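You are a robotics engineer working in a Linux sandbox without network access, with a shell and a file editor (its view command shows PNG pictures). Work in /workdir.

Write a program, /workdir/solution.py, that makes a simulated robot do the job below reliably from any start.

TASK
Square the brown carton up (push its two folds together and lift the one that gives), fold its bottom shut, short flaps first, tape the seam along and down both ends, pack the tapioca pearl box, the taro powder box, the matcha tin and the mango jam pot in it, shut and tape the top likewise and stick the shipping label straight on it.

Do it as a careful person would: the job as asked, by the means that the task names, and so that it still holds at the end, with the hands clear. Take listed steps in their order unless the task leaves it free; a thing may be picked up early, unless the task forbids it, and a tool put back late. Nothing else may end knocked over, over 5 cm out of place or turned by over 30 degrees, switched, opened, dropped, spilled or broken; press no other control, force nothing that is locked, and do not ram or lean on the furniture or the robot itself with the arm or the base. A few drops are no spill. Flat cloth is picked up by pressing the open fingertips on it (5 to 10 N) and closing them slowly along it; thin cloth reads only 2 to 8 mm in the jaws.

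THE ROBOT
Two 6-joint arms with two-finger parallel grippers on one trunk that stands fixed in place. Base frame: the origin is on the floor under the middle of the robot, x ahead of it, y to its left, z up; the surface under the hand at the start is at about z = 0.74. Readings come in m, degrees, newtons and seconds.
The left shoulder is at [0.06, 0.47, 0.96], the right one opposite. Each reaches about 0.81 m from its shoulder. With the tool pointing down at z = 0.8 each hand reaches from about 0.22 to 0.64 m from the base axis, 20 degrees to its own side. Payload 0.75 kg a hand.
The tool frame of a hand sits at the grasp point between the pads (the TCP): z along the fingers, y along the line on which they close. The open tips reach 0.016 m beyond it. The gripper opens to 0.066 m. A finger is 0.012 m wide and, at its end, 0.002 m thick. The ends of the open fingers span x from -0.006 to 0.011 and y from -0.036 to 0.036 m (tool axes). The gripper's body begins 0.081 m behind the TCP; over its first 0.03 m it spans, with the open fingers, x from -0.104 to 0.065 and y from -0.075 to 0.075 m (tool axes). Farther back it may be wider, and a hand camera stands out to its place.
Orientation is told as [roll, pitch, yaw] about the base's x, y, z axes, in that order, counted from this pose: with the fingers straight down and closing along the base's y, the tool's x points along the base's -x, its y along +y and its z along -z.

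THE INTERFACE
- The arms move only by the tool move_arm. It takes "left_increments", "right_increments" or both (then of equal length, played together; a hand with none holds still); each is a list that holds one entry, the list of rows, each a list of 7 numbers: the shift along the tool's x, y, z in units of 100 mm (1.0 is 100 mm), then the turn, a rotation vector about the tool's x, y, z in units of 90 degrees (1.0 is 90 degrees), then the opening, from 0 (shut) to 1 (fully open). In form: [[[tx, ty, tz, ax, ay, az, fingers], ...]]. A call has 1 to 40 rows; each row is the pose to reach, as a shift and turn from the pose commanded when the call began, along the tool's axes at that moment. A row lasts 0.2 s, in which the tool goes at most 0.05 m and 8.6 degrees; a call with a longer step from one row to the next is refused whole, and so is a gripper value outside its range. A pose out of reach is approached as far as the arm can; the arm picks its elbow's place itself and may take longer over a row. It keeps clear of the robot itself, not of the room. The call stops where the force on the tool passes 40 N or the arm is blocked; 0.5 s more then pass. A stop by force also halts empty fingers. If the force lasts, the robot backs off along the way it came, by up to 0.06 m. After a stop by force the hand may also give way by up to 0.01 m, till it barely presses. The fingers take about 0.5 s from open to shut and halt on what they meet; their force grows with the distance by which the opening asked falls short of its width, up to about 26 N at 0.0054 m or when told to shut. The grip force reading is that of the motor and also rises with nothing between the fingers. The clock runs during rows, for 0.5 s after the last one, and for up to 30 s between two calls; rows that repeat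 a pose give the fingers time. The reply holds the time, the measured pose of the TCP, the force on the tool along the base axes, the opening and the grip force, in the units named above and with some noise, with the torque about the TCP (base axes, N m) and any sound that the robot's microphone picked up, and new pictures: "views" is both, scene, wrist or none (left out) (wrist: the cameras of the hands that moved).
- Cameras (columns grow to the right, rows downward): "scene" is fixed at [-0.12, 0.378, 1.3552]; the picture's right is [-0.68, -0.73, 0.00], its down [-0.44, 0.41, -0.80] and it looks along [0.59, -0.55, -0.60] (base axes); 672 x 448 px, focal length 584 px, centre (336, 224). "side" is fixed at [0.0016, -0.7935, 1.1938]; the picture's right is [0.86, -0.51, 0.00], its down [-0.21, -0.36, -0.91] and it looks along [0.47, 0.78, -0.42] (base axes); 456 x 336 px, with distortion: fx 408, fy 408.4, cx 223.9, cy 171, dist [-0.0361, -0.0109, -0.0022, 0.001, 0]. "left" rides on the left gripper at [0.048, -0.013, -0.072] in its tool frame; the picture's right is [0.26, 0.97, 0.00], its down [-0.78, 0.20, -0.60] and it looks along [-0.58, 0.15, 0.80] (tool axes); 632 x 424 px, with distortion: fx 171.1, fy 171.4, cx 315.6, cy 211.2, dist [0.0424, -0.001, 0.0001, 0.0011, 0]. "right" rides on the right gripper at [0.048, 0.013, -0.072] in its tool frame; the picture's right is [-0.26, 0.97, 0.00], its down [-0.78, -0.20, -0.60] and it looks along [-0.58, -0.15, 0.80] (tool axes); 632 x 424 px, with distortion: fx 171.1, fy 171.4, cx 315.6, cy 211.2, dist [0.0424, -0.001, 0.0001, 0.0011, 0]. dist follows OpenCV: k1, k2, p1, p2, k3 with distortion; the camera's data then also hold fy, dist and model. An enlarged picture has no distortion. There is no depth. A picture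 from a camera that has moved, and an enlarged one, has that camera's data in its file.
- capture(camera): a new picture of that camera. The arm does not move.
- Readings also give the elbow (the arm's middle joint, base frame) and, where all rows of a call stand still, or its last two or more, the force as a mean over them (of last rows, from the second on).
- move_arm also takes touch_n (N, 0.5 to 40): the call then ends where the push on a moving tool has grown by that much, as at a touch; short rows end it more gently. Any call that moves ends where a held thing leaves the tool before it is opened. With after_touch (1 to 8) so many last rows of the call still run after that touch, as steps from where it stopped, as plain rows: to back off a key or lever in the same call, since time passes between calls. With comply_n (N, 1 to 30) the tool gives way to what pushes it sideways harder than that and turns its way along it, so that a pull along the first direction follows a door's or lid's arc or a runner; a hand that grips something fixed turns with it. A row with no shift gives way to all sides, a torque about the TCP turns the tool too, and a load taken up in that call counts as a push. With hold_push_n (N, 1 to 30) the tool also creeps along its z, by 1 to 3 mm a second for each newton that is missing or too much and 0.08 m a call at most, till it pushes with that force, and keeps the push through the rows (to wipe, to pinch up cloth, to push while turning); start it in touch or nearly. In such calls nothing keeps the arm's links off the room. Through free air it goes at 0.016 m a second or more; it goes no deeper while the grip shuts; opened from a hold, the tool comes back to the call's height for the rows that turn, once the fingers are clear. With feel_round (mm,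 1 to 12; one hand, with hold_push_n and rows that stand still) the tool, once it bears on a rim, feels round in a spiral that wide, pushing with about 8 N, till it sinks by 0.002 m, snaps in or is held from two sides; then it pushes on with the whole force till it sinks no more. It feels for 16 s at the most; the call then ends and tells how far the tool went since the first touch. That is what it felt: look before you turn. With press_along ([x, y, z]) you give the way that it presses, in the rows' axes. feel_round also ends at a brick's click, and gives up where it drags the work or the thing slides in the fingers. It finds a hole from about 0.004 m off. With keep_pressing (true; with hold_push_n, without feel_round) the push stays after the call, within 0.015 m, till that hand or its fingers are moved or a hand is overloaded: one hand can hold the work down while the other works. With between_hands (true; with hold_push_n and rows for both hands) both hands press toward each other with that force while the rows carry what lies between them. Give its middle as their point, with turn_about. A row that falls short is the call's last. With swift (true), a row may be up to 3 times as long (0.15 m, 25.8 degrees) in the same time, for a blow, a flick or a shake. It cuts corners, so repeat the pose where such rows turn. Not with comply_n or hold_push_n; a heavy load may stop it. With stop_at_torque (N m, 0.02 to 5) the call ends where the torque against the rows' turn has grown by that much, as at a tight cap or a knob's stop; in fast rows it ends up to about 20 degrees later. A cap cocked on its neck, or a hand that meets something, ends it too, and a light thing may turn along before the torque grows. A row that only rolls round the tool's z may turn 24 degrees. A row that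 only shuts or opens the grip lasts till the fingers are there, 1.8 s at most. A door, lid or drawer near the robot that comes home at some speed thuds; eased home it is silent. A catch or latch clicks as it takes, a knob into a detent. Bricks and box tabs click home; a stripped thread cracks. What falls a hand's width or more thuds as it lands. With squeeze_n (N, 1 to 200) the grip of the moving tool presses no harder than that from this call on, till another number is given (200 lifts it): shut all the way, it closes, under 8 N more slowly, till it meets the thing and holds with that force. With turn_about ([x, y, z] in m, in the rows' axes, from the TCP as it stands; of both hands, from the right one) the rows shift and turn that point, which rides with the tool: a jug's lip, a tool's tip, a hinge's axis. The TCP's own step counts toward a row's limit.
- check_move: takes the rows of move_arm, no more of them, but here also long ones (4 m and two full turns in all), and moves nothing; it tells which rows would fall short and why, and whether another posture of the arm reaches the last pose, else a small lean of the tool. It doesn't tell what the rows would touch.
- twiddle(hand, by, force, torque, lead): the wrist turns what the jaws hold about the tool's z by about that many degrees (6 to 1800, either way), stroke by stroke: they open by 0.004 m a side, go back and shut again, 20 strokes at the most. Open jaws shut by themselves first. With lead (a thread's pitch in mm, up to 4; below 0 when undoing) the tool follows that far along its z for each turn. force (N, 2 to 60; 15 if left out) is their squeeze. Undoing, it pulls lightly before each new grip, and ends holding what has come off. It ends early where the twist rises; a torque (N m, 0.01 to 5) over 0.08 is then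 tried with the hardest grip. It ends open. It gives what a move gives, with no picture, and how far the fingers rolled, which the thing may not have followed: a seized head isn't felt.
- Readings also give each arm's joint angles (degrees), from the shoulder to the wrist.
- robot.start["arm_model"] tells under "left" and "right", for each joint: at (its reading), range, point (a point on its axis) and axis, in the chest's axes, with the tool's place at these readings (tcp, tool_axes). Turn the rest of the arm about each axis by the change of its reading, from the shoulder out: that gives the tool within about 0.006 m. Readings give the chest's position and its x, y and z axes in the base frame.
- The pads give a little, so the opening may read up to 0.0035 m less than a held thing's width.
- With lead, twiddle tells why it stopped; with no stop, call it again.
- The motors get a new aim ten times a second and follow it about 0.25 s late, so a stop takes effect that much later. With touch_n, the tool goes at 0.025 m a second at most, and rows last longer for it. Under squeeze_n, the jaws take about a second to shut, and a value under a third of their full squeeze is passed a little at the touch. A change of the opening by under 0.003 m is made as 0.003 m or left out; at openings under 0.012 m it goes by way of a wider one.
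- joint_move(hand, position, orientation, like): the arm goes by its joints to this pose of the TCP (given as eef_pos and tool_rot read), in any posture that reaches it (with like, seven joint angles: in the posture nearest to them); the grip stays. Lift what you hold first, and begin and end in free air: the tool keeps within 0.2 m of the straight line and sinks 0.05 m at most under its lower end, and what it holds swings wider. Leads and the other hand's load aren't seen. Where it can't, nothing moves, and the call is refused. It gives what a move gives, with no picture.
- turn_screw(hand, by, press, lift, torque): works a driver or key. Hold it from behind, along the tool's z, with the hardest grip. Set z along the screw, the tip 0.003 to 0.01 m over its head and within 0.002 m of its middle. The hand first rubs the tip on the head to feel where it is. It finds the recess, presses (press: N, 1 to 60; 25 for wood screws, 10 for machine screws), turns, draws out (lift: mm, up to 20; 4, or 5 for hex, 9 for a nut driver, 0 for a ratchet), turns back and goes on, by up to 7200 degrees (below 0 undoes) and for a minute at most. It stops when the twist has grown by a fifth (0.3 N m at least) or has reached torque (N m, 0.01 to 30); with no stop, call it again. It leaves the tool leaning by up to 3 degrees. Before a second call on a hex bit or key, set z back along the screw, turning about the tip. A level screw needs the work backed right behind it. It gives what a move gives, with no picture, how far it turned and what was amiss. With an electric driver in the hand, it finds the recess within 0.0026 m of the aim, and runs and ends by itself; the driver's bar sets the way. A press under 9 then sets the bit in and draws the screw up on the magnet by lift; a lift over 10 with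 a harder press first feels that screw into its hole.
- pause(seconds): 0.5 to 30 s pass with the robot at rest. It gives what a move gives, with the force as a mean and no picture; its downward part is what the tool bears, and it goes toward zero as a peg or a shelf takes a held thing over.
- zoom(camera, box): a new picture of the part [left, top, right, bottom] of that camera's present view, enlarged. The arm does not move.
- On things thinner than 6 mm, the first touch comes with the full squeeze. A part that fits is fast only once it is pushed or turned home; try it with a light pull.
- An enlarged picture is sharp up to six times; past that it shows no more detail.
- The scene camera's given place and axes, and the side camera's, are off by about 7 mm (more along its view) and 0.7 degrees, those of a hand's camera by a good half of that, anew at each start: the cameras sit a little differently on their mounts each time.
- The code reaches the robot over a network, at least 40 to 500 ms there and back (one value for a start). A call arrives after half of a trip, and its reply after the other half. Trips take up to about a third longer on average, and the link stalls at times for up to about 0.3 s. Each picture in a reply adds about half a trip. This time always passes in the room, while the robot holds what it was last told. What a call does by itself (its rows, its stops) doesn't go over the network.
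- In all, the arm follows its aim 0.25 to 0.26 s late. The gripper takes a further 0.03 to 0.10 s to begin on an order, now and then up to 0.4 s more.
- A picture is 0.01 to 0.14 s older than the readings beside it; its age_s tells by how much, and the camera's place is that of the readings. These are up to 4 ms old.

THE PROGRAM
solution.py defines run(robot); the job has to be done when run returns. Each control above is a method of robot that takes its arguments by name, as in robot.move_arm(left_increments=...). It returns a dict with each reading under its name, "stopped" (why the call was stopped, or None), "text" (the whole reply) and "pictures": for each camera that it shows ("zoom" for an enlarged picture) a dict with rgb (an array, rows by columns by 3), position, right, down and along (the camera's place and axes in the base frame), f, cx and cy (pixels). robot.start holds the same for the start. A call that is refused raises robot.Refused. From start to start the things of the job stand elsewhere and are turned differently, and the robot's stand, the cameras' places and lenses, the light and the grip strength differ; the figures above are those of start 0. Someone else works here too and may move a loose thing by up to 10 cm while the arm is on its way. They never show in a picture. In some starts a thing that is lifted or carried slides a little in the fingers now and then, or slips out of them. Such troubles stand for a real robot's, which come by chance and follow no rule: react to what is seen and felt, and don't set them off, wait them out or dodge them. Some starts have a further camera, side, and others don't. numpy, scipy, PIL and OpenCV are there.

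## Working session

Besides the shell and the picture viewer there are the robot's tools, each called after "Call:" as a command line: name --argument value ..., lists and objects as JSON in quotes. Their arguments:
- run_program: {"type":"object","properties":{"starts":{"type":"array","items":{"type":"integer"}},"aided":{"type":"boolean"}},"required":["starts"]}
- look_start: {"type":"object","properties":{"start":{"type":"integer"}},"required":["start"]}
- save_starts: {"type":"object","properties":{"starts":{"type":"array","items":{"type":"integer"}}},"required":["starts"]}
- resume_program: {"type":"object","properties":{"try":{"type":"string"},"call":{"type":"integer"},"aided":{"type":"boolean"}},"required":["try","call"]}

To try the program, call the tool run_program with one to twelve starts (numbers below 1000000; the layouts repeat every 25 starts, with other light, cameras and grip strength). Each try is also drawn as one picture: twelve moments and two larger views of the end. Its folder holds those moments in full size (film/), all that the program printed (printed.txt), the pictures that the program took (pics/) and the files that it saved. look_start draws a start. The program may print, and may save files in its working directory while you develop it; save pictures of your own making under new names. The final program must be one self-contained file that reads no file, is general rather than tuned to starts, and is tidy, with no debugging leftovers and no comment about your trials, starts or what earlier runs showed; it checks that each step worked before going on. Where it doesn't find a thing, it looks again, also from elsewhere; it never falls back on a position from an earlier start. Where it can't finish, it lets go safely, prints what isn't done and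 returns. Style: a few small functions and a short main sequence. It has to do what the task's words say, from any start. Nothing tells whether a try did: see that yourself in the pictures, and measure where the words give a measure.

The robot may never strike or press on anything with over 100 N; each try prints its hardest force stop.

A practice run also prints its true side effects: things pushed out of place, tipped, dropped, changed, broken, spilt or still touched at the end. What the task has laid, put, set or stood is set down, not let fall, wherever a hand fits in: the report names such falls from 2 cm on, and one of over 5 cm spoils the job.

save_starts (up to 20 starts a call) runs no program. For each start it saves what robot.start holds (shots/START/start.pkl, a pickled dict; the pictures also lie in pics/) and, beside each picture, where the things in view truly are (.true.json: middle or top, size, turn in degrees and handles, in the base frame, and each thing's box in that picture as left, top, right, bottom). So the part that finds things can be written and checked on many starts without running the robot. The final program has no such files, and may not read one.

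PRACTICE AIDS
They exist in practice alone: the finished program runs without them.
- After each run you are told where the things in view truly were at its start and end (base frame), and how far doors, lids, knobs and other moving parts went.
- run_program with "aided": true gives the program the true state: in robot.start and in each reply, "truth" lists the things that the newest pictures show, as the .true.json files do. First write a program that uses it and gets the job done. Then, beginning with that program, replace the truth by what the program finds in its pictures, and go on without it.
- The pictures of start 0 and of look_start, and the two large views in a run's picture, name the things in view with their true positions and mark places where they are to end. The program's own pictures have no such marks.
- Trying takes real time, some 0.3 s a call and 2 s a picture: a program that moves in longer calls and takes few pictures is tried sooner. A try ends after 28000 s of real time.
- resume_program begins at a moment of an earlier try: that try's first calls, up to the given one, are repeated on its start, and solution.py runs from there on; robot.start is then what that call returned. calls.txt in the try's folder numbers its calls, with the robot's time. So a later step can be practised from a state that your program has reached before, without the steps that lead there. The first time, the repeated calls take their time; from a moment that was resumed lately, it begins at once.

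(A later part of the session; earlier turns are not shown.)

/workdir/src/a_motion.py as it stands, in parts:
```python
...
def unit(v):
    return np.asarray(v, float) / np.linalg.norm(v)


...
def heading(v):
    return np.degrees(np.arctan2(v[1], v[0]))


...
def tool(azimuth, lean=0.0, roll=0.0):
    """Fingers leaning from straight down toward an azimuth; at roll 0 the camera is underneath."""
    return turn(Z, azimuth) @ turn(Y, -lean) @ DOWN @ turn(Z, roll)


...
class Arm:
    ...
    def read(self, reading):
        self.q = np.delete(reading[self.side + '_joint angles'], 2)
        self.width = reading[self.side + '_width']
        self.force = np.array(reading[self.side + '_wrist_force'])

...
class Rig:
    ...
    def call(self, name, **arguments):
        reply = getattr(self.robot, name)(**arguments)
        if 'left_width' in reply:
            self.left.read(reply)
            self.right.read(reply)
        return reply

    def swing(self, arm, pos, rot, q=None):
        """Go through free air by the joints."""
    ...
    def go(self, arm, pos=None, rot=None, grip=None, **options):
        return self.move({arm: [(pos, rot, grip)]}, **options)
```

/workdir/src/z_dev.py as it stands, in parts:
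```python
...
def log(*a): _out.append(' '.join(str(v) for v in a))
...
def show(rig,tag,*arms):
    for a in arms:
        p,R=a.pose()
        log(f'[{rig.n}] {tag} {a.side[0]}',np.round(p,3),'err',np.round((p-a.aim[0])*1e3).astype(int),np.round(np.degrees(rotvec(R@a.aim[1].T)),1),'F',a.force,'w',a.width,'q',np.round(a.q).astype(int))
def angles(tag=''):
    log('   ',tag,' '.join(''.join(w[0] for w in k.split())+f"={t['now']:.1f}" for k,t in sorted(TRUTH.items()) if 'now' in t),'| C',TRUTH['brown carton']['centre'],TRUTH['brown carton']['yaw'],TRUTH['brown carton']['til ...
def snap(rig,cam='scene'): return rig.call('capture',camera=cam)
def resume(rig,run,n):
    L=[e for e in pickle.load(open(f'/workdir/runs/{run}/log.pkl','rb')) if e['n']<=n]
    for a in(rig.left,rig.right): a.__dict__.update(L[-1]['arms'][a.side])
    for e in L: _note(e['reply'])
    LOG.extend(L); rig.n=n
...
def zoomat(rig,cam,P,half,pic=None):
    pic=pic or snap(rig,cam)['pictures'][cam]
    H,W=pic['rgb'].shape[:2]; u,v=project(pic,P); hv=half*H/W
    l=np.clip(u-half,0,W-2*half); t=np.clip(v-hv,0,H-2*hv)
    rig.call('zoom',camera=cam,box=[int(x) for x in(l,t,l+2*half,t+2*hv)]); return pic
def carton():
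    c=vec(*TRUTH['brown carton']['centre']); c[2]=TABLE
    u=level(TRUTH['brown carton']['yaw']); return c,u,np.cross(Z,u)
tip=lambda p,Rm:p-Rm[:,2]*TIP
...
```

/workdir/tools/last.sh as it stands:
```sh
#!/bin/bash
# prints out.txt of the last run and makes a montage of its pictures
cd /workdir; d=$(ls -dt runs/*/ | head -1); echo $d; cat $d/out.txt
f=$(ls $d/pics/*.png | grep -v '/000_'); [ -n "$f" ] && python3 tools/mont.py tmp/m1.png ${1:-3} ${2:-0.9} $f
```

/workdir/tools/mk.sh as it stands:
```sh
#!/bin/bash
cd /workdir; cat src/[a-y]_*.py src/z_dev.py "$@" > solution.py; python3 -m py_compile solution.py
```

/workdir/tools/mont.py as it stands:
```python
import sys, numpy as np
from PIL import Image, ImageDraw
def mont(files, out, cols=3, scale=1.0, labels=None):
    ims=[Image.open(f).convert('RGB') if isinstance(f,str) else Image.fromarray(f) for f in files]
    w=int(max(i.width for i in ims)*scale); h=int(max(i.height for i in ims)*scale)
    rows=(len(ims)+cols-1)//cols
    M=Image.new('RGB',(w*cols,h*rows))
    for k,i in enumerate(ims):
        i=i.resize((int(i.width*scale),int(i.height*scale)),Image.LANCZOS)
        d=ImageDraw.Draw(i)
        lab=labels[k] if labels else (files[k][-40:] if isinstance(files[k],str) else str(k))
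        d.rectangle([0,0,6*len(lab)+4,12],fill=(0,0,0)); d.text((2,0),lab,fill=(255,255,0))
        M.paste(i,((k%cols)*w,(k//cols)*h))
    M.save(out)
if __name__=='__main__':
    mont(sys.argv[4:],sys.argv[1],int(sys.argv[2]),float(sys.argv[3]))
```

Call:
resume_program --try "018_start9" --call 8 --aided true

```text
start 9: the program ran to its end; ended at 39 s after 18 calls; force stops 0; side effects: none; picture: runs/019_start9/film.png
truly, at the start (base frame, m): brown carton middle [0.39, -0.105, 0.742], turned -90.0 degrees; tapioca pearl box middle [0.25, 0.088, 0.76], turned -162.0 degrees; brown carton inside top [0.345, -0.105, 0.828], turned -90.0 degrees; taro powder box middle [0.399, 0.269, 0.758], turned 6.0 degrees; matcha tin middle [0.445, 0.09, 0.76], turned -90.0 degrees; mango jam pot middle [0.379, 0.181, 0.76], turned -120.0 degrees; shipping label middle [0.555, 0.14, 0.815], turned -90.0 degrees; brown carton left bottom flap middle [0.3, -0.07, 0.749], turned to 0.0 degrees (shut 90.0, open 0.0); brown carton front bottom flap middle [0.296, -0.105, 0.742], turned to 0.0 degrees (shut 90.0, open 0.0); brown carton left wall middle [0.39, -0.07, 0.749], turned to 2.0 degrees (shut 90.0, open 0.0); label feeder middle [0.581, 0.14, 0.777], turned -90.0 degrees; brown carton back bottom flap middle [0.296, -0.275, 0.752], turned to 0.0 degrees (shut 90.0, open 0.0); brown carton left top flap middle [0.48, -0.07, 0.749], turned to 0.0 degrees (shut 90.0, open 0.0); brown carton back wall middle [0.39, -0.275, 0.752], turned to 178.0 degrees (shut 90.0, open 0.0); brown carton front top flap middle [0.484, -0.105, 0.742], turned to 0.0 degrees (shut 90.0, open 0.0); brown carton right bottom flap middle [0.3, -0.31, 0.745],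 turned to -0.0 degrees (shut 90.0, open 0.0)
truly, at the end (base frame, m): brown carton middle [0.479, -0.085, 0.742], turned -87.0 degrees; tapioca pearl box middle [0.25, 0.088, 0.76], turned -162.0 degrees; brown carton inside top [0.435, -0.087, 0.828], turned -87.0 degrees; taro powder box middle [0.399, 0.269, 0.758], turned 6.0 degrees; matcha tin middle [0.445, 0.09, 0.76], turned -90.0 degrees; mango jam pot middle [0.379, 0.181, 0.76], turned -120.0 degrees; shipping label middle [0.555, 0.14, 0.815], turned -90.0 degrees; brown carton back bottom flap middle [0.395, -0.26, 0.752], turned to -0.2 degrees (shut 90.0, open 0.0); brown carton front bottom flap middle [0.385, -0.09, 0.742], turned to 0.3 degrees (shut 90.0, open 0.0); brown carton right bottom flap middle [0.401, -0.294, 0.745], turned to 0.0 degrees (shut 90.0, open 0.0); brown carton left bottom flap middle [0.387, -0.055, 0.749], turned to 0.1 degrees (shut 90.0, open 0.0); brown carton back wall middle [0.488, -0.254, 0.752], turned to 178.0 degrees (shut 90.0, open 0.0); brown carton right wall middle [0.49, -0.29, 0.745], turned to 2.0 degrees (shut 90.0, open 0.0); brown carton left wall middle [0.477, -0.05, 0.749], turned to 2.0 degrees (shut 90.0, open 0.0); brown carton back top flap middle [0.582, -0.249, 0.752], turned to 0.0 degrees (shut 90.0, open 0.0); brown carton front top flap middle [0.573, -0.08, 0.742], turned to 0.3 degrees (shut 90.0, open 0.0)
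truly, parts that move: brown carton left bottom flap turns from 90 (shut) to 0 (open) degrees: 0 at the start, 0 to 0.1 on the way, 0.1 at the end; brown carton front bottom flap turns from 90 (shut) to 0 (open) degrees: 0 at the start, 0 to 0.3 on the way, 0.3 at the end; brown carton left wall turns from 90 (shut) to 0 (open) degrees: 2 at the start, 2 to 2 on the way, 2 at the end; brown carton back bottom flap turns from 90 (shut) to 0 (open) degrees: 0 at the start, -0.6 to 0 on the way, -0.2 at the end; brown carton left top flap turns from 90 (shut) to 0 (open) degrees: 0 at the start, 0 to 0 on the way, 0 at the end; brown carton back wall turns from 90 (shut) to 0 (open) degrees: 178 at the start, 178 to 178 on the way, 178 at the end; brown carton front top flap turns from 90 (shut) to 0 (open) degrees: 0 at the start, 0 to 0.4 on the way, 0.3 at the end; brown carton right bottom flap turns from 90 (shut) to 0 (open) degrees: -0 at the start, -0 to -0 on the way, 0 at the end
```

```bash
cd /workdir && tools/last.sh 4 0.65
```

```text
runs/019_start9/
[10] pre r [ 0.327 -0.182  0.781] err [-2  1 -1] [-0.2  0.3  0.4] F [-1.7 -1.7  1.9] w 0.066 q [  67   28  130  -96   41 -120]
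[11] in r [ 0.351 -0.181  0.781] err [ 0  1 -1] [0.3 0.3 0.2] F [-1.4 -1.8  1.3] w 0.066 q [  63   29  128  -98   39 -121]
     bbf=-0.0 btf=0.0 bw=178.0 fbf=0.0 ftf=0.1 lbf=0.0 ltf=0.0 lw=2.0 rbf=-0.0 rtf=-0.0 rw=2.0 | C [0.47, -0.085, 0.742] -87.0 0
[13] up0.01 r [ 0.353 -0.18   0.792] err [1 2 1] [ 0.4  0.1 -0. ] F [ 0.6  2.3 -4.3] w 0.066 q [  63   27  128  -96   39 -124]
     bbf=-0.5 btf=0.0 bw=178.0 fbf=0.0 ftf=0.2 lbf=0.0 ltf=0.0 lw=2.0 rbf=-0.0 rtf=-0.0 rw=2.0 | C [0.472, -0.084, 0.747] -87.0 2
[15] up0.02 r [ 0.354 -0.18   0.802] err [0 2 0] [0.3 0.2 0.1] F [ 0.8  2.  -3.9] w 0.066 q [  63   25  128  -94   39 -127]
     bbf=-0.5 btf=0.0 bw=178.0 fbf=0.0 ftf=0.3 lbf=0.0 ltf=0.0 lw=2.0 rbf=-0.0 rtf=-0.0 rw=2.0 | C [0.473, -0.084, 0.752] -87.0 4
[17] up0.03 r [ 0.356 -0.18   0.811] err [ 0  1 -1] [ 0.3  0.5 -0.1] F [-1.   0.8 -3.6] w 0.066 q [  62   23  127  -92   39 -130]
     bbf=-0.6 btf=0.0 bw=178.0 fbf=0.0 ftf=0.4 lbf=0.0 ltf=0.0 lw=2.0 rbf=-0.0 rtf=-0.0 rw=2.0 | C [0.474, -0.085, 0.756] -87.0 6
[19] up0.04 r [ 0.36  -0.18   0.822] err [-1  1  0] [0.2 0.1 0. ] F [ 0.4  0.3 -2.5] w 0.066 q [  62   22  127  -90   39 -133]
     bbf=-0.2 btf=0.0 bw=178.0 fbf=0.3 ftf=0.3 lbf=0.1 ltf=0.0 lw=2.0 rbf=0.0 rtf=-0.0 rw=2.0 | C [0.479, -0.085, 0.742] -87.0 0
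[21] up0.06 r [ 0.372 -0.18   0.843] err [-1  1  1] [0.2 0.2 0.1] F [-1.3  0.8 -3.3] w 0.066 q [  60   19  126  -86   38 -141]
     bbf=-0.2 btf=0.0 bw=178.0 fbf=0.3 ftf=0.3 lbf=0.1 ltf=0.0 lw=2.0 rbf=0.0 rtf=-0.0 rw=2.0 | C [0.479, -0.085, 0.742] -87.0 0
[23] up0.08 r [ 0.389 -0.179  0.862] err [0 1 0] [0.3 0.4 0.1] F [ 0.9  0.3 -4.1] w 0.066 q [  57   17  123  -81   37 -149]
     bbf=-0.2 btf=0.0 bw=178.0 fbf=0.3 ftf=0.3 lbf=0.1 ltf=0.0 lw=2.0 rbf=0.0 rtf=-0.0 rw=2.0 | C [0.479, -0.085, 0.742] -87.0 0
     bbf=-0.2 btf=0.0 bw=178.0 fbf=0.3 ftf=0.3 lbf=0.1 ltf=0.0 lw=2.0 rbf=0.0 rtf=-0.0 rw=2.0 | C [0.479, -0.085, 0.742] -87.0 0
```

View /workdir/tmp/m1.png

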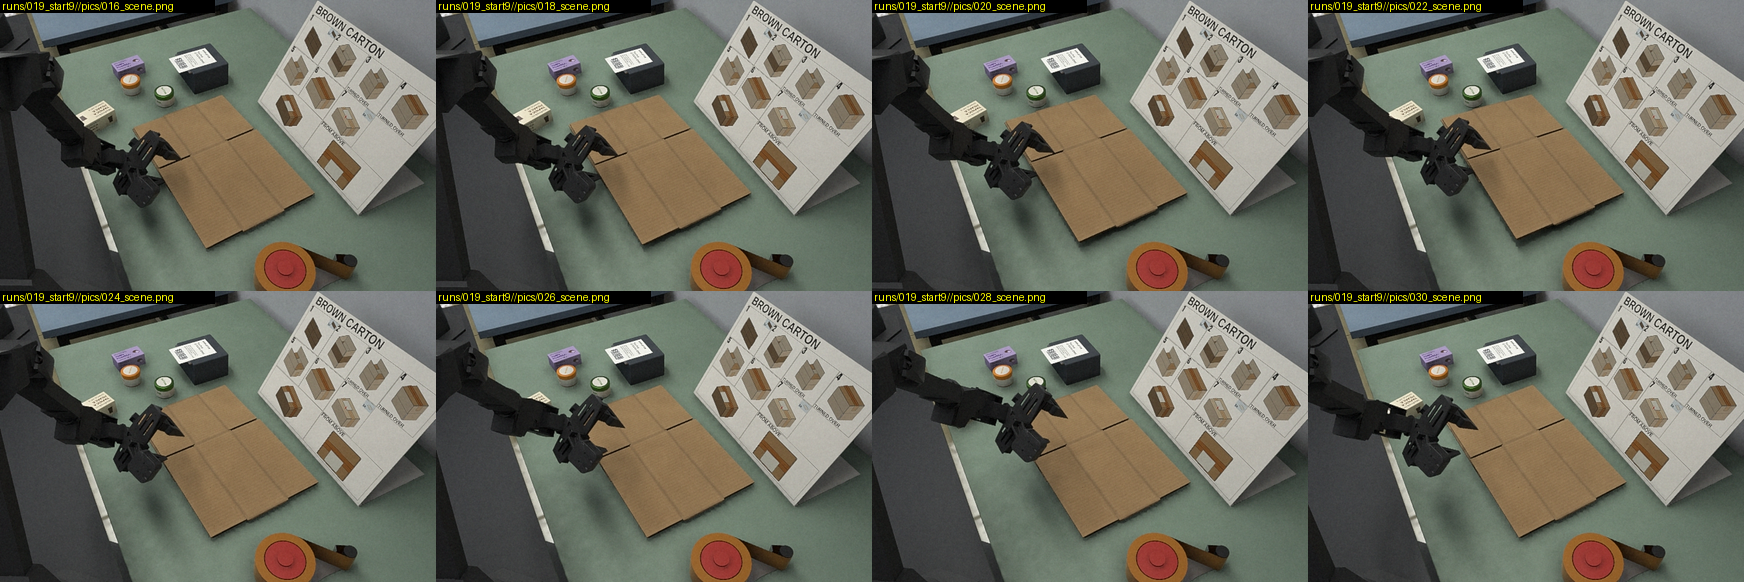

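```bash
cd /workdir && cat >> src/z_dev.py <<'E'
def frame(z,y):
    z=unit(z); y=unit(y-z*(y@z)); return np.column_stack([np.cross(y,z),y,z])
E
cat > exp/e8.py <<'E'
def main(rig):
    resume(rig,'018_start9',7); L,R=rig.left,rig.right
    c,u,v=carton()
    rf=c+.29*u-.09*v
    RR=tool(heading(-u),15)
    rig.swing(R,tip(rf+.02*u+.1*Z,RR),RR)
    RL=frame(.5*v+.35*u-.8*Z,v); log(RL)
    e=c+.035*u-.1345*v
    rig.go(L,grip=0)
    rig.swing(L,tip(e+.08*Z,RL),RL)
    rig.go(L,tip(e-.002*v+.009*Z,RL),step=.01); show(rig,'pre',L)
    zoomat(rig,'left',e,60)
    rig.go(L,tip(e+.002*v+.009*Z,RL),step=.002)
    L.push=-8*Z; rig.go(L,tip(e+.002*v+.005*Z,RL)); show(rig,'pin',L)
    zoomat(rig,'left',e,60); angles()
    rig.go(R,tip(rf+.02*u+.003*Z,RR),step=.012)
    rig.go(R,tip(rf+.004*u+.003*Z,RR),step=.004); R.push=-5*u; rig.go(R); show(rig,'in',R); snap(rig); angles()
    p0=R.aim[0]
    for a in(3,6,10,15,20,30):
        a_=np.radians(a); rig.go(R,p0+.17*np.sin(a_)*Z-.17*(1-np.cos(a_))*u,step=.005); show(rig,f'up{a}',L,R); snap(rig); angles()
E
tools/mk.sh exp/e8.py
```

```text
(no output)
```

Call:
resume_program --try "018_start9" --call 7 --aided true

```text
start 9: the program ran to its end; ended at 44 s after 26 calls; force stops 0; side effects: parcel front bottom is still touched; picture: runs/020_start9/film.png
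truly, at the start (base frame, m): brown carton middle [0.39, -0.105, 0.742], turned -90.0 degrees; tapioca pearl box middle [0.25, 0.088, 0.76], turned -162.0 degrees; brown carton inside top [0.345, -0.105, 0.828], turned -90.0 degrees; taro powder box middle [0.399, 0.269, 0.758], turned 6.0 degrees; matcha tin middle [0.445, 0.09, 0.76], turned -90.0 degrees; mango jam pot middle [0.379, 0.181, 0.76], turned -120.0 degrees; shipping label middle [0.555, 0.14, 0.815], turned -90.0 degrees; brown carton left bottom flap middle [0.3, -0.07, 0.749], turned to 0.0 degrees (shut 90.0, open 0.0); brown carton front bottom flap middle [0.296, -0.105, 0.742], turned to 0.0 degrees (shut 90.0, open 0.0); brown carton left wall middle [0.39, -0.07, 0.749], turned to 2.0 degrees (shut 90.0, open 0.0); label feeder middle [0.581, 0.14, 0.777], turned -90.0 degrees; brown carton back bottom flap middle [0.296, -0.275, 0.752], turned to 0.0 degrees (shut 90.0, open 0.0); brown carton left top flap middle [0.48, -0.07, 0.749], turned to 0.0 degrees (shut 90.0, open 0.0); brown carton back wall middle [0.39, -0.275, 0.752], turned to 178.0 degrees (shut 90.0, open 0.0); brown carton front top flap middle [0.484, -0.105, 0.742], turned to 0.0 degrees (shut 90.0, open 0.0); brown carton right bottom flap middle [0.3, -0.31, 0.745], turned to -0.0 degrees (shut 90.0, open 0.0)
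truly, at the end (base frame, m): brown carton middle [0.46, -0.086, 0.742], turned -87.0 degrees; tapioca pearl box middle [0.25, 0.088, 0.76], turned -162.0 degrees; brown carton inside top [0.415, -0.088, 0.829], turned -87.0 degrees; taro powder box middle [0.399, 0.269, 0.758], turned 6.0 degrees; matcha tin middle [0.445, 0.09, 0.76], turned -90.0 degrees; mango jam pot middle [0.379, 0.181, 0.76], turned -120.0 degrees; shipping label middle [0.555, 0.14, 0.815], turned -90.0 degrees; brown carton front bottom flap middle [0.366, -0.091, 0.742], turned to -0.1 degrees (shut 90.0, open 0.0); brown carton left bottom flap middle [0.368, -0.056, 0.749], turned to 0.0 degrees (shut 90.0, open 0.0); brown carton right bottom flap middle [0.38, -0.295, 0.745], turned to -0.0 degrees (shut 90.0, open 0.0); brown carton back bottom flap middle [0.375, -0.26, 0.752], turned to 0.0 degrees (shut 90.0, open 0.0); brown carton right wall middle [0.47, -0.291, 0.745], turned to 2.0 degrees (shut 90.0, open 0.0); brown carton left wall middle [0.458, -0.051, 0.749], turned to 2.0 degrees (shut 90.0, open 0.0); brown carton back wall middle [0.468, -0.256, 0.752], turned to 178.0 degrees (shut 90.0, open 0.0); red tape gun middle [0.414, -0.516, 0.769], turned 10.0 degrees; brown carton right top flap middle [0.56, -0.286, 0.745], turned to -0.0 degrees (shut 90.0, open 0.0)
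truly, parts that move: brown carton left bottom flap turns from 90 (shut) to 0 (open) degrees: 0 at the start, 0 to 0 on the way, 0 at the end; brown carton front bottom flap turns from 90 (shut) to 0 (open) degrees: 0 at the start, -0.1 to 0 on the way, -0.1 at the end; brown carton left wall turns from 90 (shut) to 0 (open) degrees: 2 at the start, 2 to 5.3 on the way, 2 at the end; brown carton back bottom flap turns from 90 (shut) to 0 (open) degrees: 0 at the start, 0 to 0 on the way, 0 at the end; brown carton left top flap turns from 90 (shut) to 0 (open) degrees: 0 at the start, 0 to 0 on the way, 0 at the end; brown carton back wall turns from 90 (shut) to 0 (open) degrees: 178 at the start, 174.7 to 178 on the way, 178 at the end; brown carton front top flap turns from 90 (shut) to 0 (open) degrees: 0 at the start, 0 to 0.1 on the way, 0.1 at the end; brown carton right bottom flap turns from 90 (shut) to 0 (open) degrees: -0 at the start, -0 to -0 on the way, -0 at the end
```

```bash
cd /workdir && tools/last.sh 4 0.65
```

```text
runs/020_start9/
[[-0.0479  0.8562  0.5144]
 [ 0.9149  0.2443 -0.3214]
 [-0.4008  0.4552 -0.795 ]]
[11] pre l [ 0.315 -0.126  0.766] err [-1 -3  4] [-0.4 -0.  -0.5] F [-0.5  3.9  2.1] w 0.0 q [ 73  58  60 -37  38  16]
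[15] pin l [ 0.319 -0.123  0.756] err [-1  0 -1] [ 0.3 -0.  -0.3] F [-3.5  7.5 10.2] w 0.0 q [ 73  59  60 -37  38  16]
     bbf=0.0 btf=0.0 bw=178.0 fbf=-0.1 ftf=0.1 lbf=0.0 ltf=0.0 lw=2.0 rbf=-0.0 rtf=-0.0 rw=2.0 | C [0.459, -0.086, 0.742] -87.0 0
[20] in r [ 0.381 -0.383  0.756] err [-3  6 -2] [-0.1  0.5  0.2] F [ 0.7 -2.4  0.2] w 0.066 q [   7   24  126   27   33 -110]
     bbf=0.0 btf=0.0 bw=178.0 fbf=-0.1 ftf=0.1 lbf=0.0 ltf=0.0 lw=2.0 rbf=-0.0 rtf=-0.0 rw=2.0 | C [0.459, -0.086, 0.742] -87.0 0
[22] up3 l [ 0.319 -0.124  0.756] err [-1 -1 -1] [ 0.2  0.  -0.2] F [-2.4  5.   8. ] w 0.0 q [ 73  59  60 -37  39  16]
[22] up3 r [ 0.38  -0.383  0.767] err [-5  5  0] [0.  0.8 0.4] F [ 2.3 -0.7 -4.1] w 0.066 q [   7   22  126   25   35 -109]
     bbf=0.0 btf=0.0 bw=175.0 fbf=-0.1 ftf=0.1 lbf=0.0 ltf=0.0 lw=5.0 rbf=-0.0 rtf=-0.0 rw=5.0 | C [0.46, -0.086, 0.742] -87.0 0
[24] up6 l [ 0.319 -0.124  0.757] err [-1 -1 -1] [ 0.1 -0.  -0.2] F [-3.   5.3  9.1] w 0.0 q [ 73  59  59 -37  39  16]
[24] up6 r [ 0.379 -0.38   0.776] err [-6  8 -1] [0.1 0.7 1.1] F [ 2.3 -0.4 -3.1] w 0.066 q [   7   21  126   25   36 -108]
     bbf=0.0 btf=0.0 bw=178.0 fbf=-0.1 ftf=0.1 lbf=0.0 ltf=0.0 lw=2.0 rbf=-0.0 rtf=-0.0 rw=2.0 | C [0.46, -0.086, 0.742] -87.0 0
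[26] up10 l [ 0.319 -0.124  0.757] err [-1 -1 -1] [ 0.1 -0.  -0.2] F [-2.2  6.1  9.4] w 0.0 q [ 73  59  59 -37  39  16]
[26] up10 r [ 0.378 -0.378  0.788] err [-7  8  0] [0.1 1.1 1.1] F [-0.6 -0.7 -3.5] w 0.066 q [   8   19  126   23   39 -106]
     bbf=0.0 btf=0.0 bw=178.0 fbf=-0.1 ftf=0.1 lbf=0.0 ltf=0.0 lw=2.0 rbf=-0.0 rtf=-0.0 rw=2.0 | C [0.46, -0.086, 0.742] -87.0 0
[28] up15 l [ 0.319 -0.124  0.757] err [-1 -1 -1] [ 0.1 -0.  -0.2] F [-2.3  4.6  8.6] w 0.0 q [ 73  59  59 -37  39  16]
[28] up15 r [ 0.38  -0.374  0.804] err [-4  9  1] [0.4 0.4 1. ] F [ 0.1 -0.4 -3.4] w 0.066 q [   8   16  125   22   41 -104]
     bbf=0.0 btf=0.0 bw=178.0 fbf=-0.1 ftf=0.1 lbf=0.0 ltf=0.0 lw=2.0 rbf=-0.0 rtf=-0.0 rw=2.0 | C [0.46, -0.086, 0.742] -87.0 0
[30] up20 l [ 0.319 -0.124  0.756] err [-1 -1 -2] [ 0.2  0.  -0.2] F [-2.3  4.1  9. ] w 0.0 q [ 73  59  59 -37  39  16]
[30] up20 r [ 0.384 -0.369  0.819] err [0 9 3] [0.3 0.2 1.1] F [ 1.8 -0.1 -1.8] w 0.066 q [   9   14  124   21   43 -102]
     bbf=0.0 btf=0.0 bw=178.0 fbf=-0.1 ftf=0.1 lbf=0.0 ltf=0.0 lw=2.0 rbf=-0.0 rtf=-0.0 rw=2.0 | C [0.46, -0.086, 0.742] -87.0 0
[32] up30 l [ 0.32  -0.124  0.757] err [-1 -1 -1] [ 0.1 -0.  -0.2] F [-1.5  4.4  9.5] w 0.0 q [ 73  59  59 -37  39  16]
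[32] up30 r [ 0.382 -0.358  0.845] err [-2  8  2] [ 0.5 -0.2  1. ] F [ 0.3 -0.2 -2.8] w 0.066 q [ 11  10 123  20  47 -98]
     bbf=0.0 btf=0.0 bw=178.0 fbf=-0.1 ftf=0.1 lbf=0.0 ltf=0.0 lw=2.0 rbf=-0.0 rtf=-0.0 rw=2.0 | C [0.46, -0.086, 0.742] -87.0 0
```

View /workdir/tmp/m1.png

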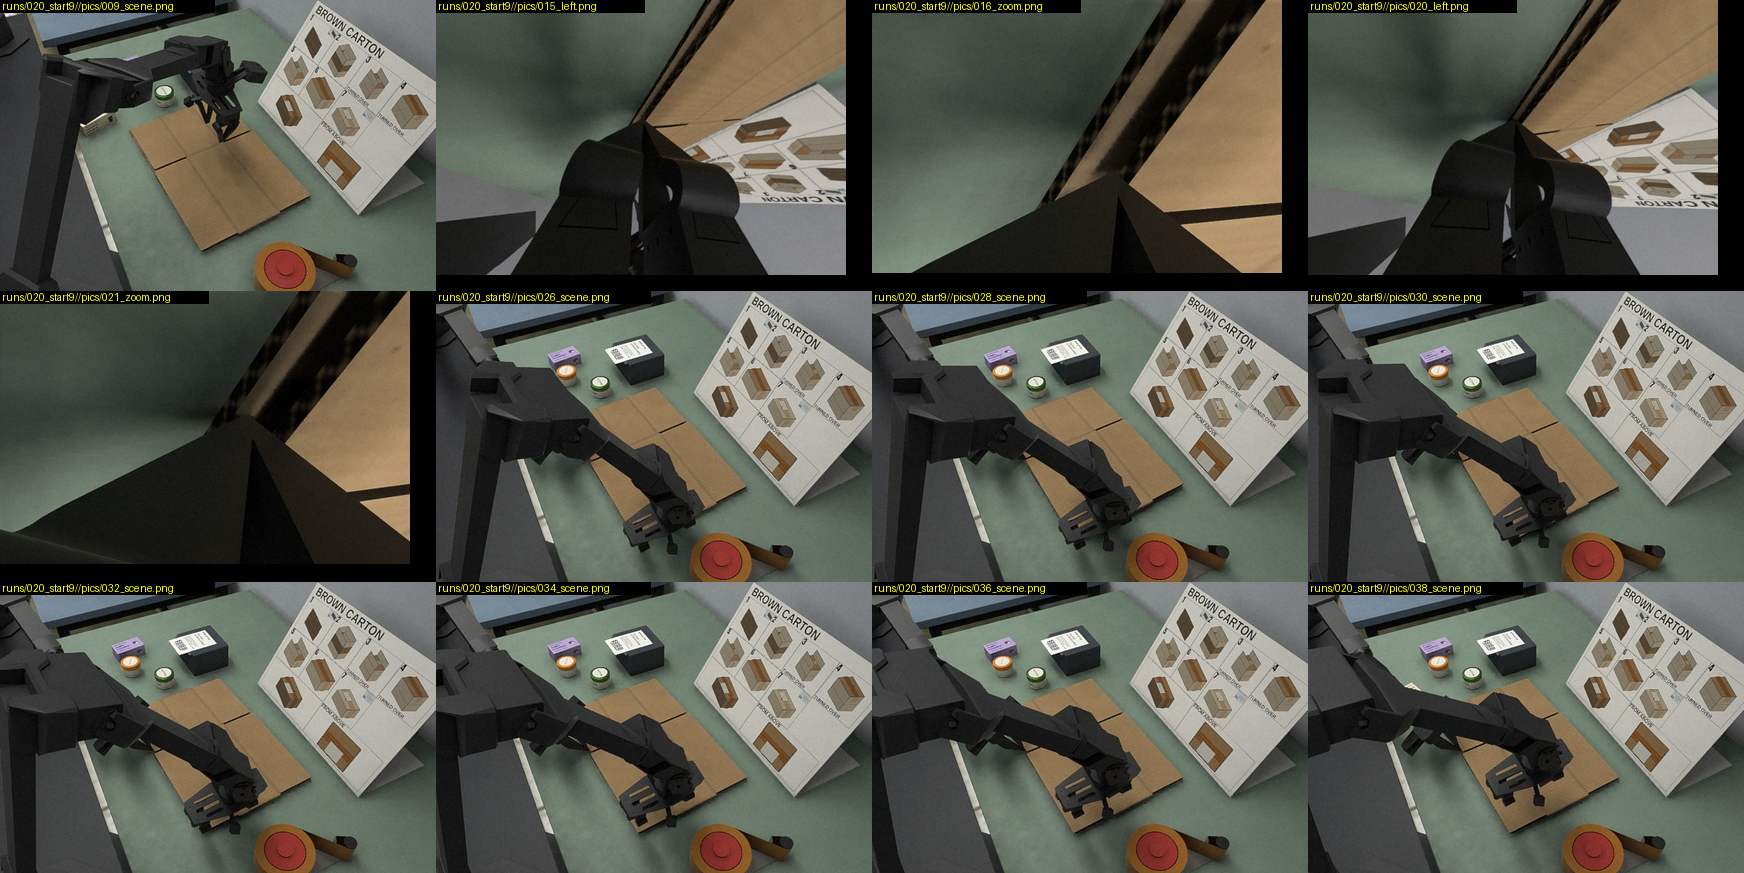

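```bash
cd /workdir && cat > exp/e8.py <<'E'
def main(rig):
    resume(rig,'018_start9',7); L,R=rig.left,rig.right
    c,u,v=carton()
    rf=c+.29*u-.03*v
    RR=tool(heading(-u),15)
    rig.swing(R,tip(rf+.02*u+.1*Z,RR),RR)
    RL=frame(.68*v+.2*u-.7*Z,v)
    e=c+.0*u-.1345*v
    rig.go(L,grip=0)
    rig.swing(L,tip(e+.08*Z,RL),RL)
    rig.go(L,tip(e-.002*v+.007*Z,RL),step=.01); show(rig,'pre',L)
    rig.go(L,tip(e+.002*v+.007*Z,RL),step=.002)
    L.push=-14*Z; rig.go(L,tip(e+.002*v+.005*Z,RL)); show(rig,'pin',L)
    zoomat(rig,'left',e,60); angles()
    rig.go(R,tip(rf+.02*u+.003*Z,RR),step=.012)
    rig.go(R,tip(rf+.001*u+.003*Z,RR),step=.004); R.push=-7*u; rig.go(R); show(rig,'in',R); snap(rig); angles()
    p0=R.aim[0]
    for a in(5,10,20,30,45,60,75,90,105):
        a_=np.radians(a); r=.17-.02*np.clip((a-30)/40,0,1); R.push=-7*u*np.clip(1-a/30,0,1)
        rig.go(R,p0+r*np.sin(a_)*Z-.17*(1-np.cos(a_))*u,step=.008); show(rig,f'up{a}',L,R); snap(rig); angles()
    rig.go(R,R.aim[0]+.08*u,step=.008); snap(rig); angles()
    rig.call('pause',seconds=10); snap(rig); angles()
E
tools/mk.sh exp/e8.py
```

```text
(no output)
```

Call:
resume_program --try "018_start9" --call 7 --aided true

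```text
start 9: the program ran to its end; ended at 66 s after 34 calls; force stops 0; side effects: parcel front bottom is still touched; picture: runs/021_start9/film.png
truly, at the start (base frame, m): brown carton middle [0.39, -0.105, 0.742], turned -90.0 degrees; tapioca pearl box middle [0.25, 0.088, 0.76], turned -162.0 degrees; brown carton inside top [0.345, -0.105, 0.828], turned -90.0 degrees; taro powder box middle [0.399, 0.269, 0.758], turned 6.0 degrees; matcha tin middle [0.445, 0.09, 0.76], turned -90.0 degrees; mango jam pot middle [0.379, 0.181, 0.76], turned -120.0 degrees; shipping label middle [0.555, 0.14, 0.815], turned -90.0 degrees; brown carton left bottom flap middle [0.3, -0.07, 0.749], turned to 0.0 degrees (shut 90.0, open 0.0); brown carton front bottom flap middle [0.296, -0.105, 0.742], turned to 0.0 degrees (shut 90.0, open 0.0); brown carton left wall middle [0.39, -0.07, 0.749], turned to 2.0 degrees (shut 90.0, open 0.0); label feeder middle [0.581, 0.14, 0.777], turned -90.0 degrees; brown carton back bottom flap middle [0.296, -0.275, 0.752], turned to 0.0 degrees (shut 90.0, open 0.0); brown carton left top flap middle [0.48, -0.07, 0.749], turned to 0.0 degrees (shut 90.0, open 0.0); brown carton back wall middle [0.39, -0.275, 0.752], turned to 178.0 degrees (shut 90.0, open 0.0); brown carton front top flap middle [0.484, -0.105, 0.742], turned to 0.0 degrees (shut 90.0, open 0.0); brown carton right bottom flap middle [0.3, -0.31, 0.745], turned to -0.0 degrees (shut 90.0, open 0.0)
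truly, at the end (base frame, m): brown carton middle [0.46, -0.085, 0.742], turned -87.0 degrees; tapioca pearl box middle [0.25, 0.088, 0.76], turned -162.0 degrees; brown carton inside top [0.416, -0.088, 0.828], turned -87.0 degrees; taro powder box middle [0.399, 0.269, 0.758], turned 6.0 degrees; matcha tin middle [0.445, 0.09, 0.76], turned -90.0 degrees; mango jam pot middle [0.379, 0.181, 0.76], turned -120.0 degrees; shipping label middle [0.555, 0.14, 0.815], turned -90.0 degrees; brown carton front bottom flap middle [0.367, -0.09, 0.742], turned to -0.1 degrees (shut 90.0, open 0.0); brown carton left bottom flap middle [0.368, -0.055, 0.749], turned to 0.0 degrees (shut 90.0, open 0.0); brown carton left wall middle [0.458, -0.05, 0.749], turned to 2.0 degrees (shut 90.0, open 0.0); brown carton back wall middle [0.47, -0.254, 0.752], turned to 178.0 degrees (shut 90.0, open 0.0); brown carton back bottom flap middle [0.377, -0.26, 0.751], turned to 0.2 degrees (shut 90.0, open 0.0); brown carton right wall middle [0.473, -0.29, 0.745], turned to 2.0 degrees (shut 90.0, open 0.0); brown carton right bottom flap middle [0.383, -0.295, 0.745], turned to -0.0 degrees (shut 90.0, open 0.0); brown carton back top flap middle [0.564, -0.249, 0.751], turned to 0.2 degrees (shut 90.0, open 0.0); brown carton right top flap middle [0.562, -0.284, 0.745], turned to -0.0 degrees (shut 90.0, open 0.0)
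truly, parts that move: brown carton left bottom flap turns from 90 (shut) to 0 (open) degrees: 0 at the start, 0 to 0 on the way, 0 at the end; brown carton front bottom flap turns from 90 (shut) to 0 (open) degrees: 0 at the start, -0.1 to 0 on the way, -0.1 at the end; brown carton left wall turns from 90 (shut) to 0 (open) degrees: 2 at the start, 2 to 11.8 on the way, 2 at the end; brown carton back bottom flap turns from 90 (shut) to 0 (open) degrees: 0 at the start, 0 to 0.2 on the way, 0.2 at the end; brown carton left top flap turns from 90 (shut) to 0 (open) degrees: 0 at the start, 0 to 0 on the way, 0 at the end; brown carton back wall turns from 90 (shut) to 0 (open) degrees: 178 at the start, 168.2 to 178 on the way, 178 at the end; brown carton front top flap turns from 90 (shut) to 0 (open) degrees: 0 at the start, 0 to 0.1 on the way, 0 at the end; brown carton right bottom flap turns from 90 (shut) to 0 (open) degrees: -0 at the start, -0 to -0 on the way, -0 at the end
```

```bash
cd /workdir && tools/last.sh 5 0.55
```

```text
runs/021_start9/
[11] pre l [ 0.311 -0.093  0.76 ] err [-1 -2  2] [-0.1  0.1 -0.5] F [-0.5  4.6  2.3] w 0.0 q [ 77  58  64 -54  50  29]
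[13] pin l [ 0.314 -0.092  0.754] err [-2 -2 -3] [ 0.2  0.1 -0.6] F [-3.   5.  15.5] w 0.0 q [ 77  59  64 -54  49  29]
     bbf=0.0 btf=0.0 bw=178.0 fbf=-0.1 ftf=0.1 lbf=0.0 ltf=0.0 lw=2.0 rbf=-0.0 rtf=-0.0 rw=2.0 | C [0.459, -0.086, 0.742] -87.0 0
[18] in r [ 0.442 -0.382  0.756] err [-2  1 -3] [ 0.3  0.8 -1.3] F [ 2.5 -5.9  0. ] w 0.066 q [   6   31  111   23   40 -105]
     bbf=0.0 btf=0.0 bw=178.0 fbf=-0.1 ftf=0.1 lbf=0.0 ltf=0.0 lw=2.0 rbf=-0.0 rtf=-0.0 rw=2.1 | C [0.459, -0.085, 0.742] -87.0 0
[20] up5 l [ 0.314 -0.092  0.754] err [-1 -2 -2] [ 0.2 -0.1 -0.6] F [-2.3  4.1 16.2] w 0.0 q [ 77  59  64 -54  50  29]
[20] up5 r [ 0.442 -0.38   0.773] err [-2  2  0] [ 0.1  0.6 -0.7] F [ 3.5 -4.3 -4.4] w 0.066 q [   6   28  111   21   42 -103]
     bbf=0.0 btf=0.0 bw=172.0 fbf=-0.1 ftf=0.1 lbf=0.0 ltf=0.0 lw=8.0 rbf=-0.0 rtf=-0.0 rw=2.1 | C [0.459, -0.085, 0.742] -87.0 0
[22] up10 l [ 0.314 -0.092  0.754] err [-1 -2 -2] [ 0.2 -0.1 -0.6] F [-3.3  4.7 15.8] w 0.0 q [ 77  59  64 -54  50  29]
[22] up10 r [ 0.442 -0.379  0.786] err [-3  1 -2] [-0.1  0.6 -0.5] F [ 3.5 -3.7 -3.9] w 0.066 q [   6   26  111   20   44 -102]
     bbf=0.0 btf=0.0 bw=168.2 fbf=-0.0 ftf=0.1 lbf=0.0 ltf=0.0 lw=11.8 rbf=-0.0 rtf=-0.0 rw=2.1 | C [0.459, -0.085, 0.744] -87.0 1
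[24] up20 l [ 0.315 -0.092  0.754] err [ 0 -2 -3] [ 0.2 -0.1 -0.6] F [-0.4  2.8 13.2] w 0.0 q [ 77  59  64 -54  49  29]
[24] up20 r [ 0.444 -0.366  0.818] err [0 6 2] [0.1 0.2 0.7] F [ 0.7 -0.7 -2.5] w 0.066 q [  8  22 110  19  49 -99]
     bbf=0.2 btf=0.2 bw=178.0 fbf=-0.1 ftf=0.1 lbf=0.0 ltf=0.0 lw=2.0 rbf=-0.0 rtf=-0.0 rw=2.0 | C [0.46, -0.084, 0.742] -87.0 0
[26] up30 l [ 0.315 -0.092  0.754] err [ 0 -2 -3] [ 0.2 -0.1 -0.6] F [-1.5  2.9 13.5] w 0.0 q [ 77  59  64 -54  49  29]
[26] up30 r [ 0.444 -0.36   0.844] err [1 0 1] [-0.2 -0.   0.2] F [ 0.6  0.6 -3.6] w 0.066 q [  9  19 109  17  52 -96]
     bbf=0.2 btf=0.2 bw=178.0 fbf=-0.1 ftf=0.1 lbf=0.0 ltf=0.0 lw=2.0 rbf=-0.0 rtf=-0.0 rw=2.0 | C [0.46, -0.085, 0.742] -87.0 0
[28] up45 l [ 0.315 -0.092  0.754] err [ 0 -2 -3] [ 0.2 -0.1 -0.6] F [-1.2  3.7 14.6] w 0.0 q [ 77  59  64 -54  49  29]
[28] up45 r [ 0.442 -0.332  0.874] err [0 1 1] [-0.3  0.1  0.5] F [ 0.9  0.9 -3. ] w 0.066 q [ 13  16 106  16  56 -90]
     bbf=0.2 btf=0.2 bw=178.0 fbf=-0.1 ftf=0.1 lbf=0.0 ltf=0.0 lw=2.0 rbf=-0.0 rtf=-0.0 rw=2.0 | C [0.46, -0.085, 0.742] -87.0 0
[30] up60 l [ 0.315 -0.092  0.754] err [ 0 -2 -3] [ 0.2 -0.1 -0.6] F [-1.2  4.  14.3] w 0.0 q [ 77  59  64 -54  49  29]
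[30] up60 r [ 0.44  -0.298  0.893] err [ 0 -1  0] [-0.1 -0.1  0.1] F [-0.5 -0.2 -2.9] w 0.066 q [ 18  16 103  15  58 -84]
     bbf=0.2 btf=0.2 bw=178.0 fbf=-0.1 ftf=0.1 lbf=0.0 ltf=0.0 lw=2.0 rbf=-0.0 rtf=-0.0 rw=2.0 | C [0.46, -0.085, 0.742] -87.0 0
[32] up75 l [ 0.315 -0.092  0.754] err [ 0 -2 -3] [ 0.2 -0.1 -0.6] F [-1.4  3.4 14.5] w 0.0 q [ 77  59  64 -54  49  29]
[32] up75 r [ 0.438 -0.257  0.903] err [ 0 -1  0] [-0.3 -0.1  0.2] F [-3.9 -1.8 -0.6] w 0.066 q [ 24  17  99  14  60 -77]
     bbf=0.2 btf=0.2 bw=178.0 fbf=-0.1 ftf=0.1 lbf=0.0 ltf=0.0 lw=2.0 rbf=-0.0 rtf=-0.0 rw=2.0 | C [0.46, -0.085, 0.742] -87.0 0
[34] up90 l [ 0.315 -0.092  0.754] err [ 0 -2 -3] [ 0.2 -0.1 -0.6] F [-0.9  3.4 14.2] w 0.0 q [ 77  59  64 -54  49  29]
[34] up90 r [ 0.436 -0.213  0.909] err [0 0 0] [-0.4  0.1  0.3] F [-3.3 -2.2 -0.2] w 0.066 q [ 29  19  94  14  61 -71]
     bbf=0.2 btf=0.2 bw=178.0 fbf=-0.1 ftf=0.1 lbf=0.0 ltf=0.0 lw=2.0 rbf=-0.0 rtf=-0.0 rw=2.0 | C [0.46, -0.085, 0.742] -87.0 0
[36] up105 l [ 0.315 -0.092  0.754] err [ 0 -2 -2] [ 0.1 -0.1 -0.6] F [-1.3  3.5 14.7] w 0.0 q [ 77  59  64 -54  49  29]
[36] up105 r [ 0.434 -0.169  0.903] err [ 0 -1 -1] [-0.4  0.   0.1] F [-3.8 -1.6 -0.5] w 0.066 q [ 34  23  89  13  61 -65]
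     bbf=0.2 btf=0.2 bw=178.0 fbf=-0.1 ftf=0.0 lbf=0.0 ltf=0.0 lw=2.0 rbf=-0.0 rtf=-0.0 rw=2.0 | C [0.46, -0.085, 0.742] -87.0 0
     bbf=0.2 btf=0.2 bw=178.0 fbf=-0.1 ftf=0.0 lbf=0.0 ltf=0.0 lw=2.0 rbf=-0.0 rtf=-0.0 rw=2.0 | C [0.46, -0.085, 0.742] -87.0 0
     bbf=0.2 btf=0.2 bw=178.0 fbf=-0.1 ftf=0.0 lbf=0.0 ltf=0.0 lw=2.0 rbf=-0.0 rtf=-0.0 rw=2.0 | C [0.46, -0.085, 0.742] -87.0 0
```

View /workdir/tmp/m1.png

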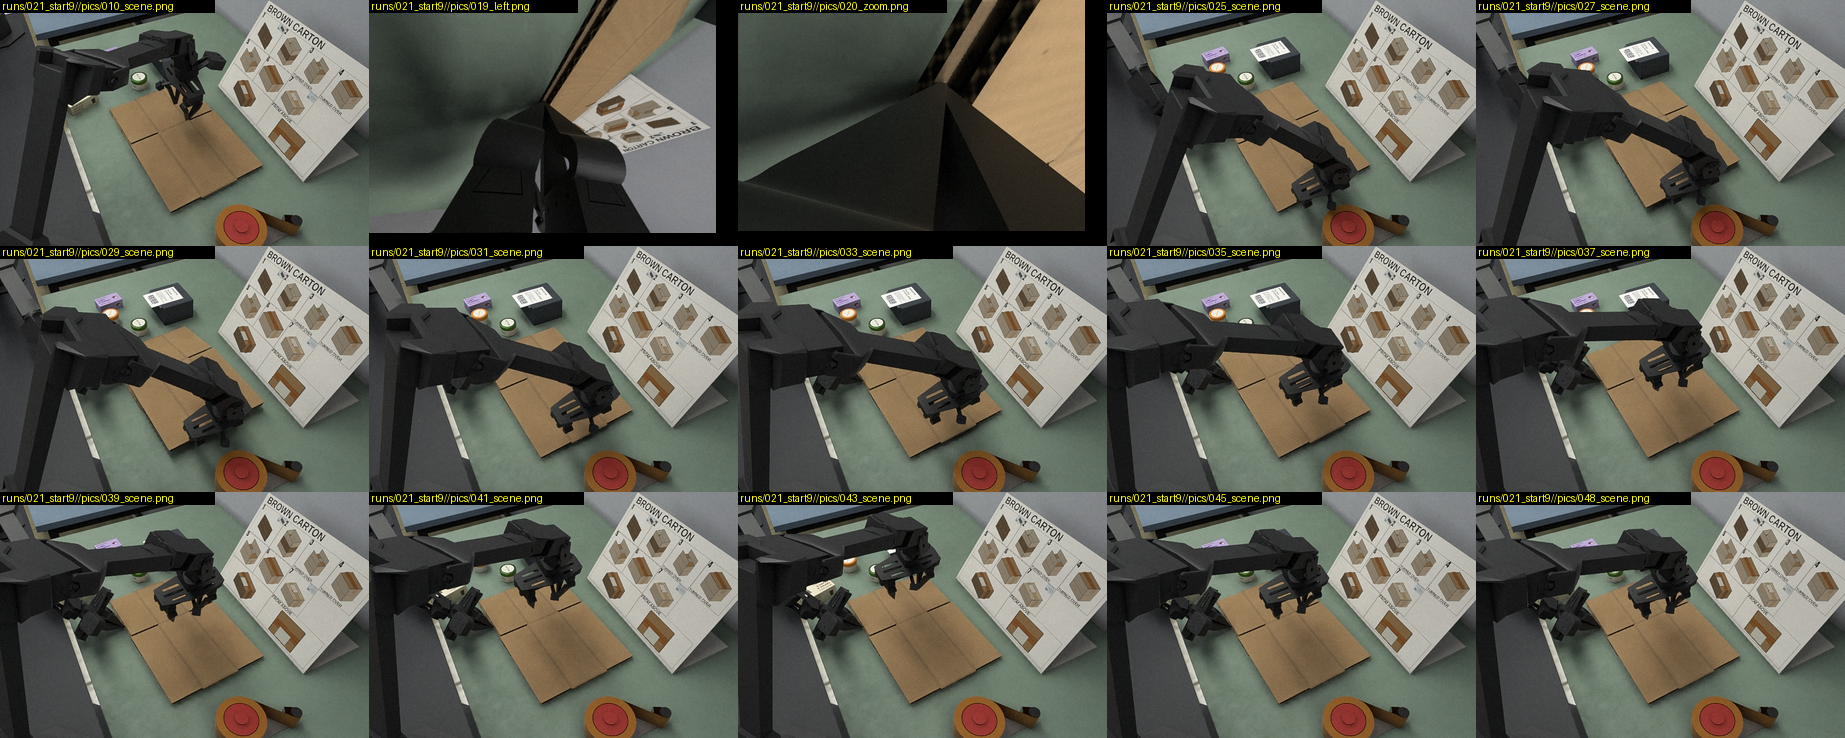

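```bash
cd /workdir && python3 - <<'E'
s=open('exp/e8.py').read()
s=s.replace("R.push=-7*u; rig.go(R)","R.push=-11*u; rig.go(R)").replace("R.push=-7*u*np.clip(1-a/30,0,1)","R.push=-11*u*np.clip((65-a)/40,0,1)").replace("L.push=-14*Z","L.push=-18*Z").replace("(a-30)/40","(a-15)/30").replace("(5,10,20,30,45,60,75,90,105)","(10,20,30,45,60,75,90,105)")
open('exp/e8.py','w').write(s)
E
tools/mk.sh exp/e8.py
```

```text
(no output)
```

Call:
resume_program --try "018_start9" --call 7 --aided true

```text
start 9: the program ran to its end; ended at 65 s after 32 calls; force stops 0; side effects: parcel right bottom is still touched; parcel front bottom is still touched; parcel right is still touched; picture: runs/022_start9/film.png
truly, at the start (base frame, m): brown carton middle [0.39, -0.105, 0.742], turned -90.0 degrees; tapioca pearl box middle [0.25, 0.088, 0.76], turned -162.0 degrees; brown carton inside top [0.345, -0.105, 0.828], turned -90.0 degrees; taro powder box middle [0.399, 0.269, 0.758], turned 6.0 degrees; matcha tin middle [0.445, 0.09, 0.76], turned -90.0 degrees; mango jam pot middle [0.379, 0.181, 0.76], turned -120.0 degrees; shipping label middle [0.555, 0.14, 0.815], turned -90.0 degrees; brown carton left bottom flap middle [0.3, -0.07, 0.749], turned to 0.0 degrees (shut 90.0, open 0.0); brown carton front bottom flap middle [0.296, -0.105, 0.742], turned to 0.0 degrees (shut 90.0, open 0.0); brown carton left wall middle [0.39, -0.07, 0.749], turned to 2.0 degrees (shut 90.0, open 0.0); label feeder middle [0.581, 0.14, 0.777], turned -90.0 degrees; brown carton back bottom flap middle [0.296, -0.275, 0.752], turned to 0.0 degrees (shut 90.0, open 0.0); brown carton left top flap middle [0.48, -0.07, 0.749], turned to 0.0 degrees (shut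 90.0, open 0.0); brown carton back wall middle [0.39, -0.275, 0.752], turned to 178.0 degrees (shut 90.0, open 0.0); brown carton front top flap middle [0.484, -0.105, 0.742], turned to 0.0 degrees (shut 90.0, open 0.0); brown carton right bottom flap middle [0.3, -0.31, 0.745], turned to -0.0 degrees (shut 90.0, open 0.0)
truly, at the end (base frame, m): brown carton middle [0.46, -0.084, 0.742], turned -86.0 degrees; tapioca pearl box middle [0.25, 0.088, 0.76], turned -162.0 degrees; brown carton inside top [0.416, -0.087, 0.829], turned -86.0 degrees; taro powder box middle [0.399, 0.269, 0.758], turned 6.0 degrees; matcha tin middle [0.445, 0.09, 0.76], turned -90.0 degrees; mango jam pot middle [0.379, 0.181, 0.76], turned -120.0 degrees; shipping label middle [0.555, 0.14, 0.815], turned -90.0 degrees; brown carton front bottom flap middle [0.367, -0.09, 0.742], turned to -0.1 degrees (shut 90.0, open 0.0); brown carton right wall middle [0.47, -0.223, 0.826], turned to 77.8 degrees (shut 90.0, open 0.0); brown carton right bottom flap middle [0.38, -0.228, 0.826], turned to 1.1 degrees (shut 90.0, open 0.0); brown carton back wall middle [0.463, -0.119, 0.912], turned to 102.2 degrees (shut 90.0, open 0.0); brown carton left bottom flap middle [0.364, 0.014, 0.827], turned to 0.0 degrees (shut 90.0, open 0.0); brown carton back bottom flap middle [0.369, -0.126, 0.912], turned to 0.0 degrees (shut 90.0, open 0.0); brown carton right top flap middle [0.559, -0.217, 0.826], turned to -0.0 degrees (shut 90.0, open 0.0); brown carton back top flap middle [0.556, -0.113, 0.912], turned to 0.0 degrees (shut 90.0, open 0.0); brown carton left wall middle [0.454, 0.02, 0.827], turned to 77.8 degrees (shut 90.0, open 0.0)
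truly, parts that move: brown carton left bottom flap turns from 90 (shut) to 0 (open) degrees: 0 at the start, 0 to 0 on the way, 0 at the end; brown carton front bottom flap turns from 90 (shut) to 0 (open) degrees: 0 at the start, -0.1 to 0.1 on the way, -0.1 at the end; brown carton left wall turns from 90 (shut) to 0 (open) degrees: 2 at the start, 2 to 106.2 on the way, 77.8 at the end; brown carton back bottom flap turns from 90 (shut) to 0 (open) degrees: 0 at the start, 0 to 0 on the way, 0 at the end; brown carton left top flap turns from 90 (shut) to 0 (open) degrees: 0 at the start, 0 to 0 on the way, 0 at the end; brown carton back wall turns from 90 (shut) to 0 (open) degrees: 178 at the start, 73.8 to 178 on the way, 102.2 at the end; brown carton front top flap turns from 90 (shut) to 0 (open) degrees: 0 at the start, 0 to 0.1 on the way, 0.1 at the end; brown carton right bottom flap turns from 90 (shut) to 0 (open) degrees: -0 at the start, -0 to 1.1 on the way, 1.1 at the end
```

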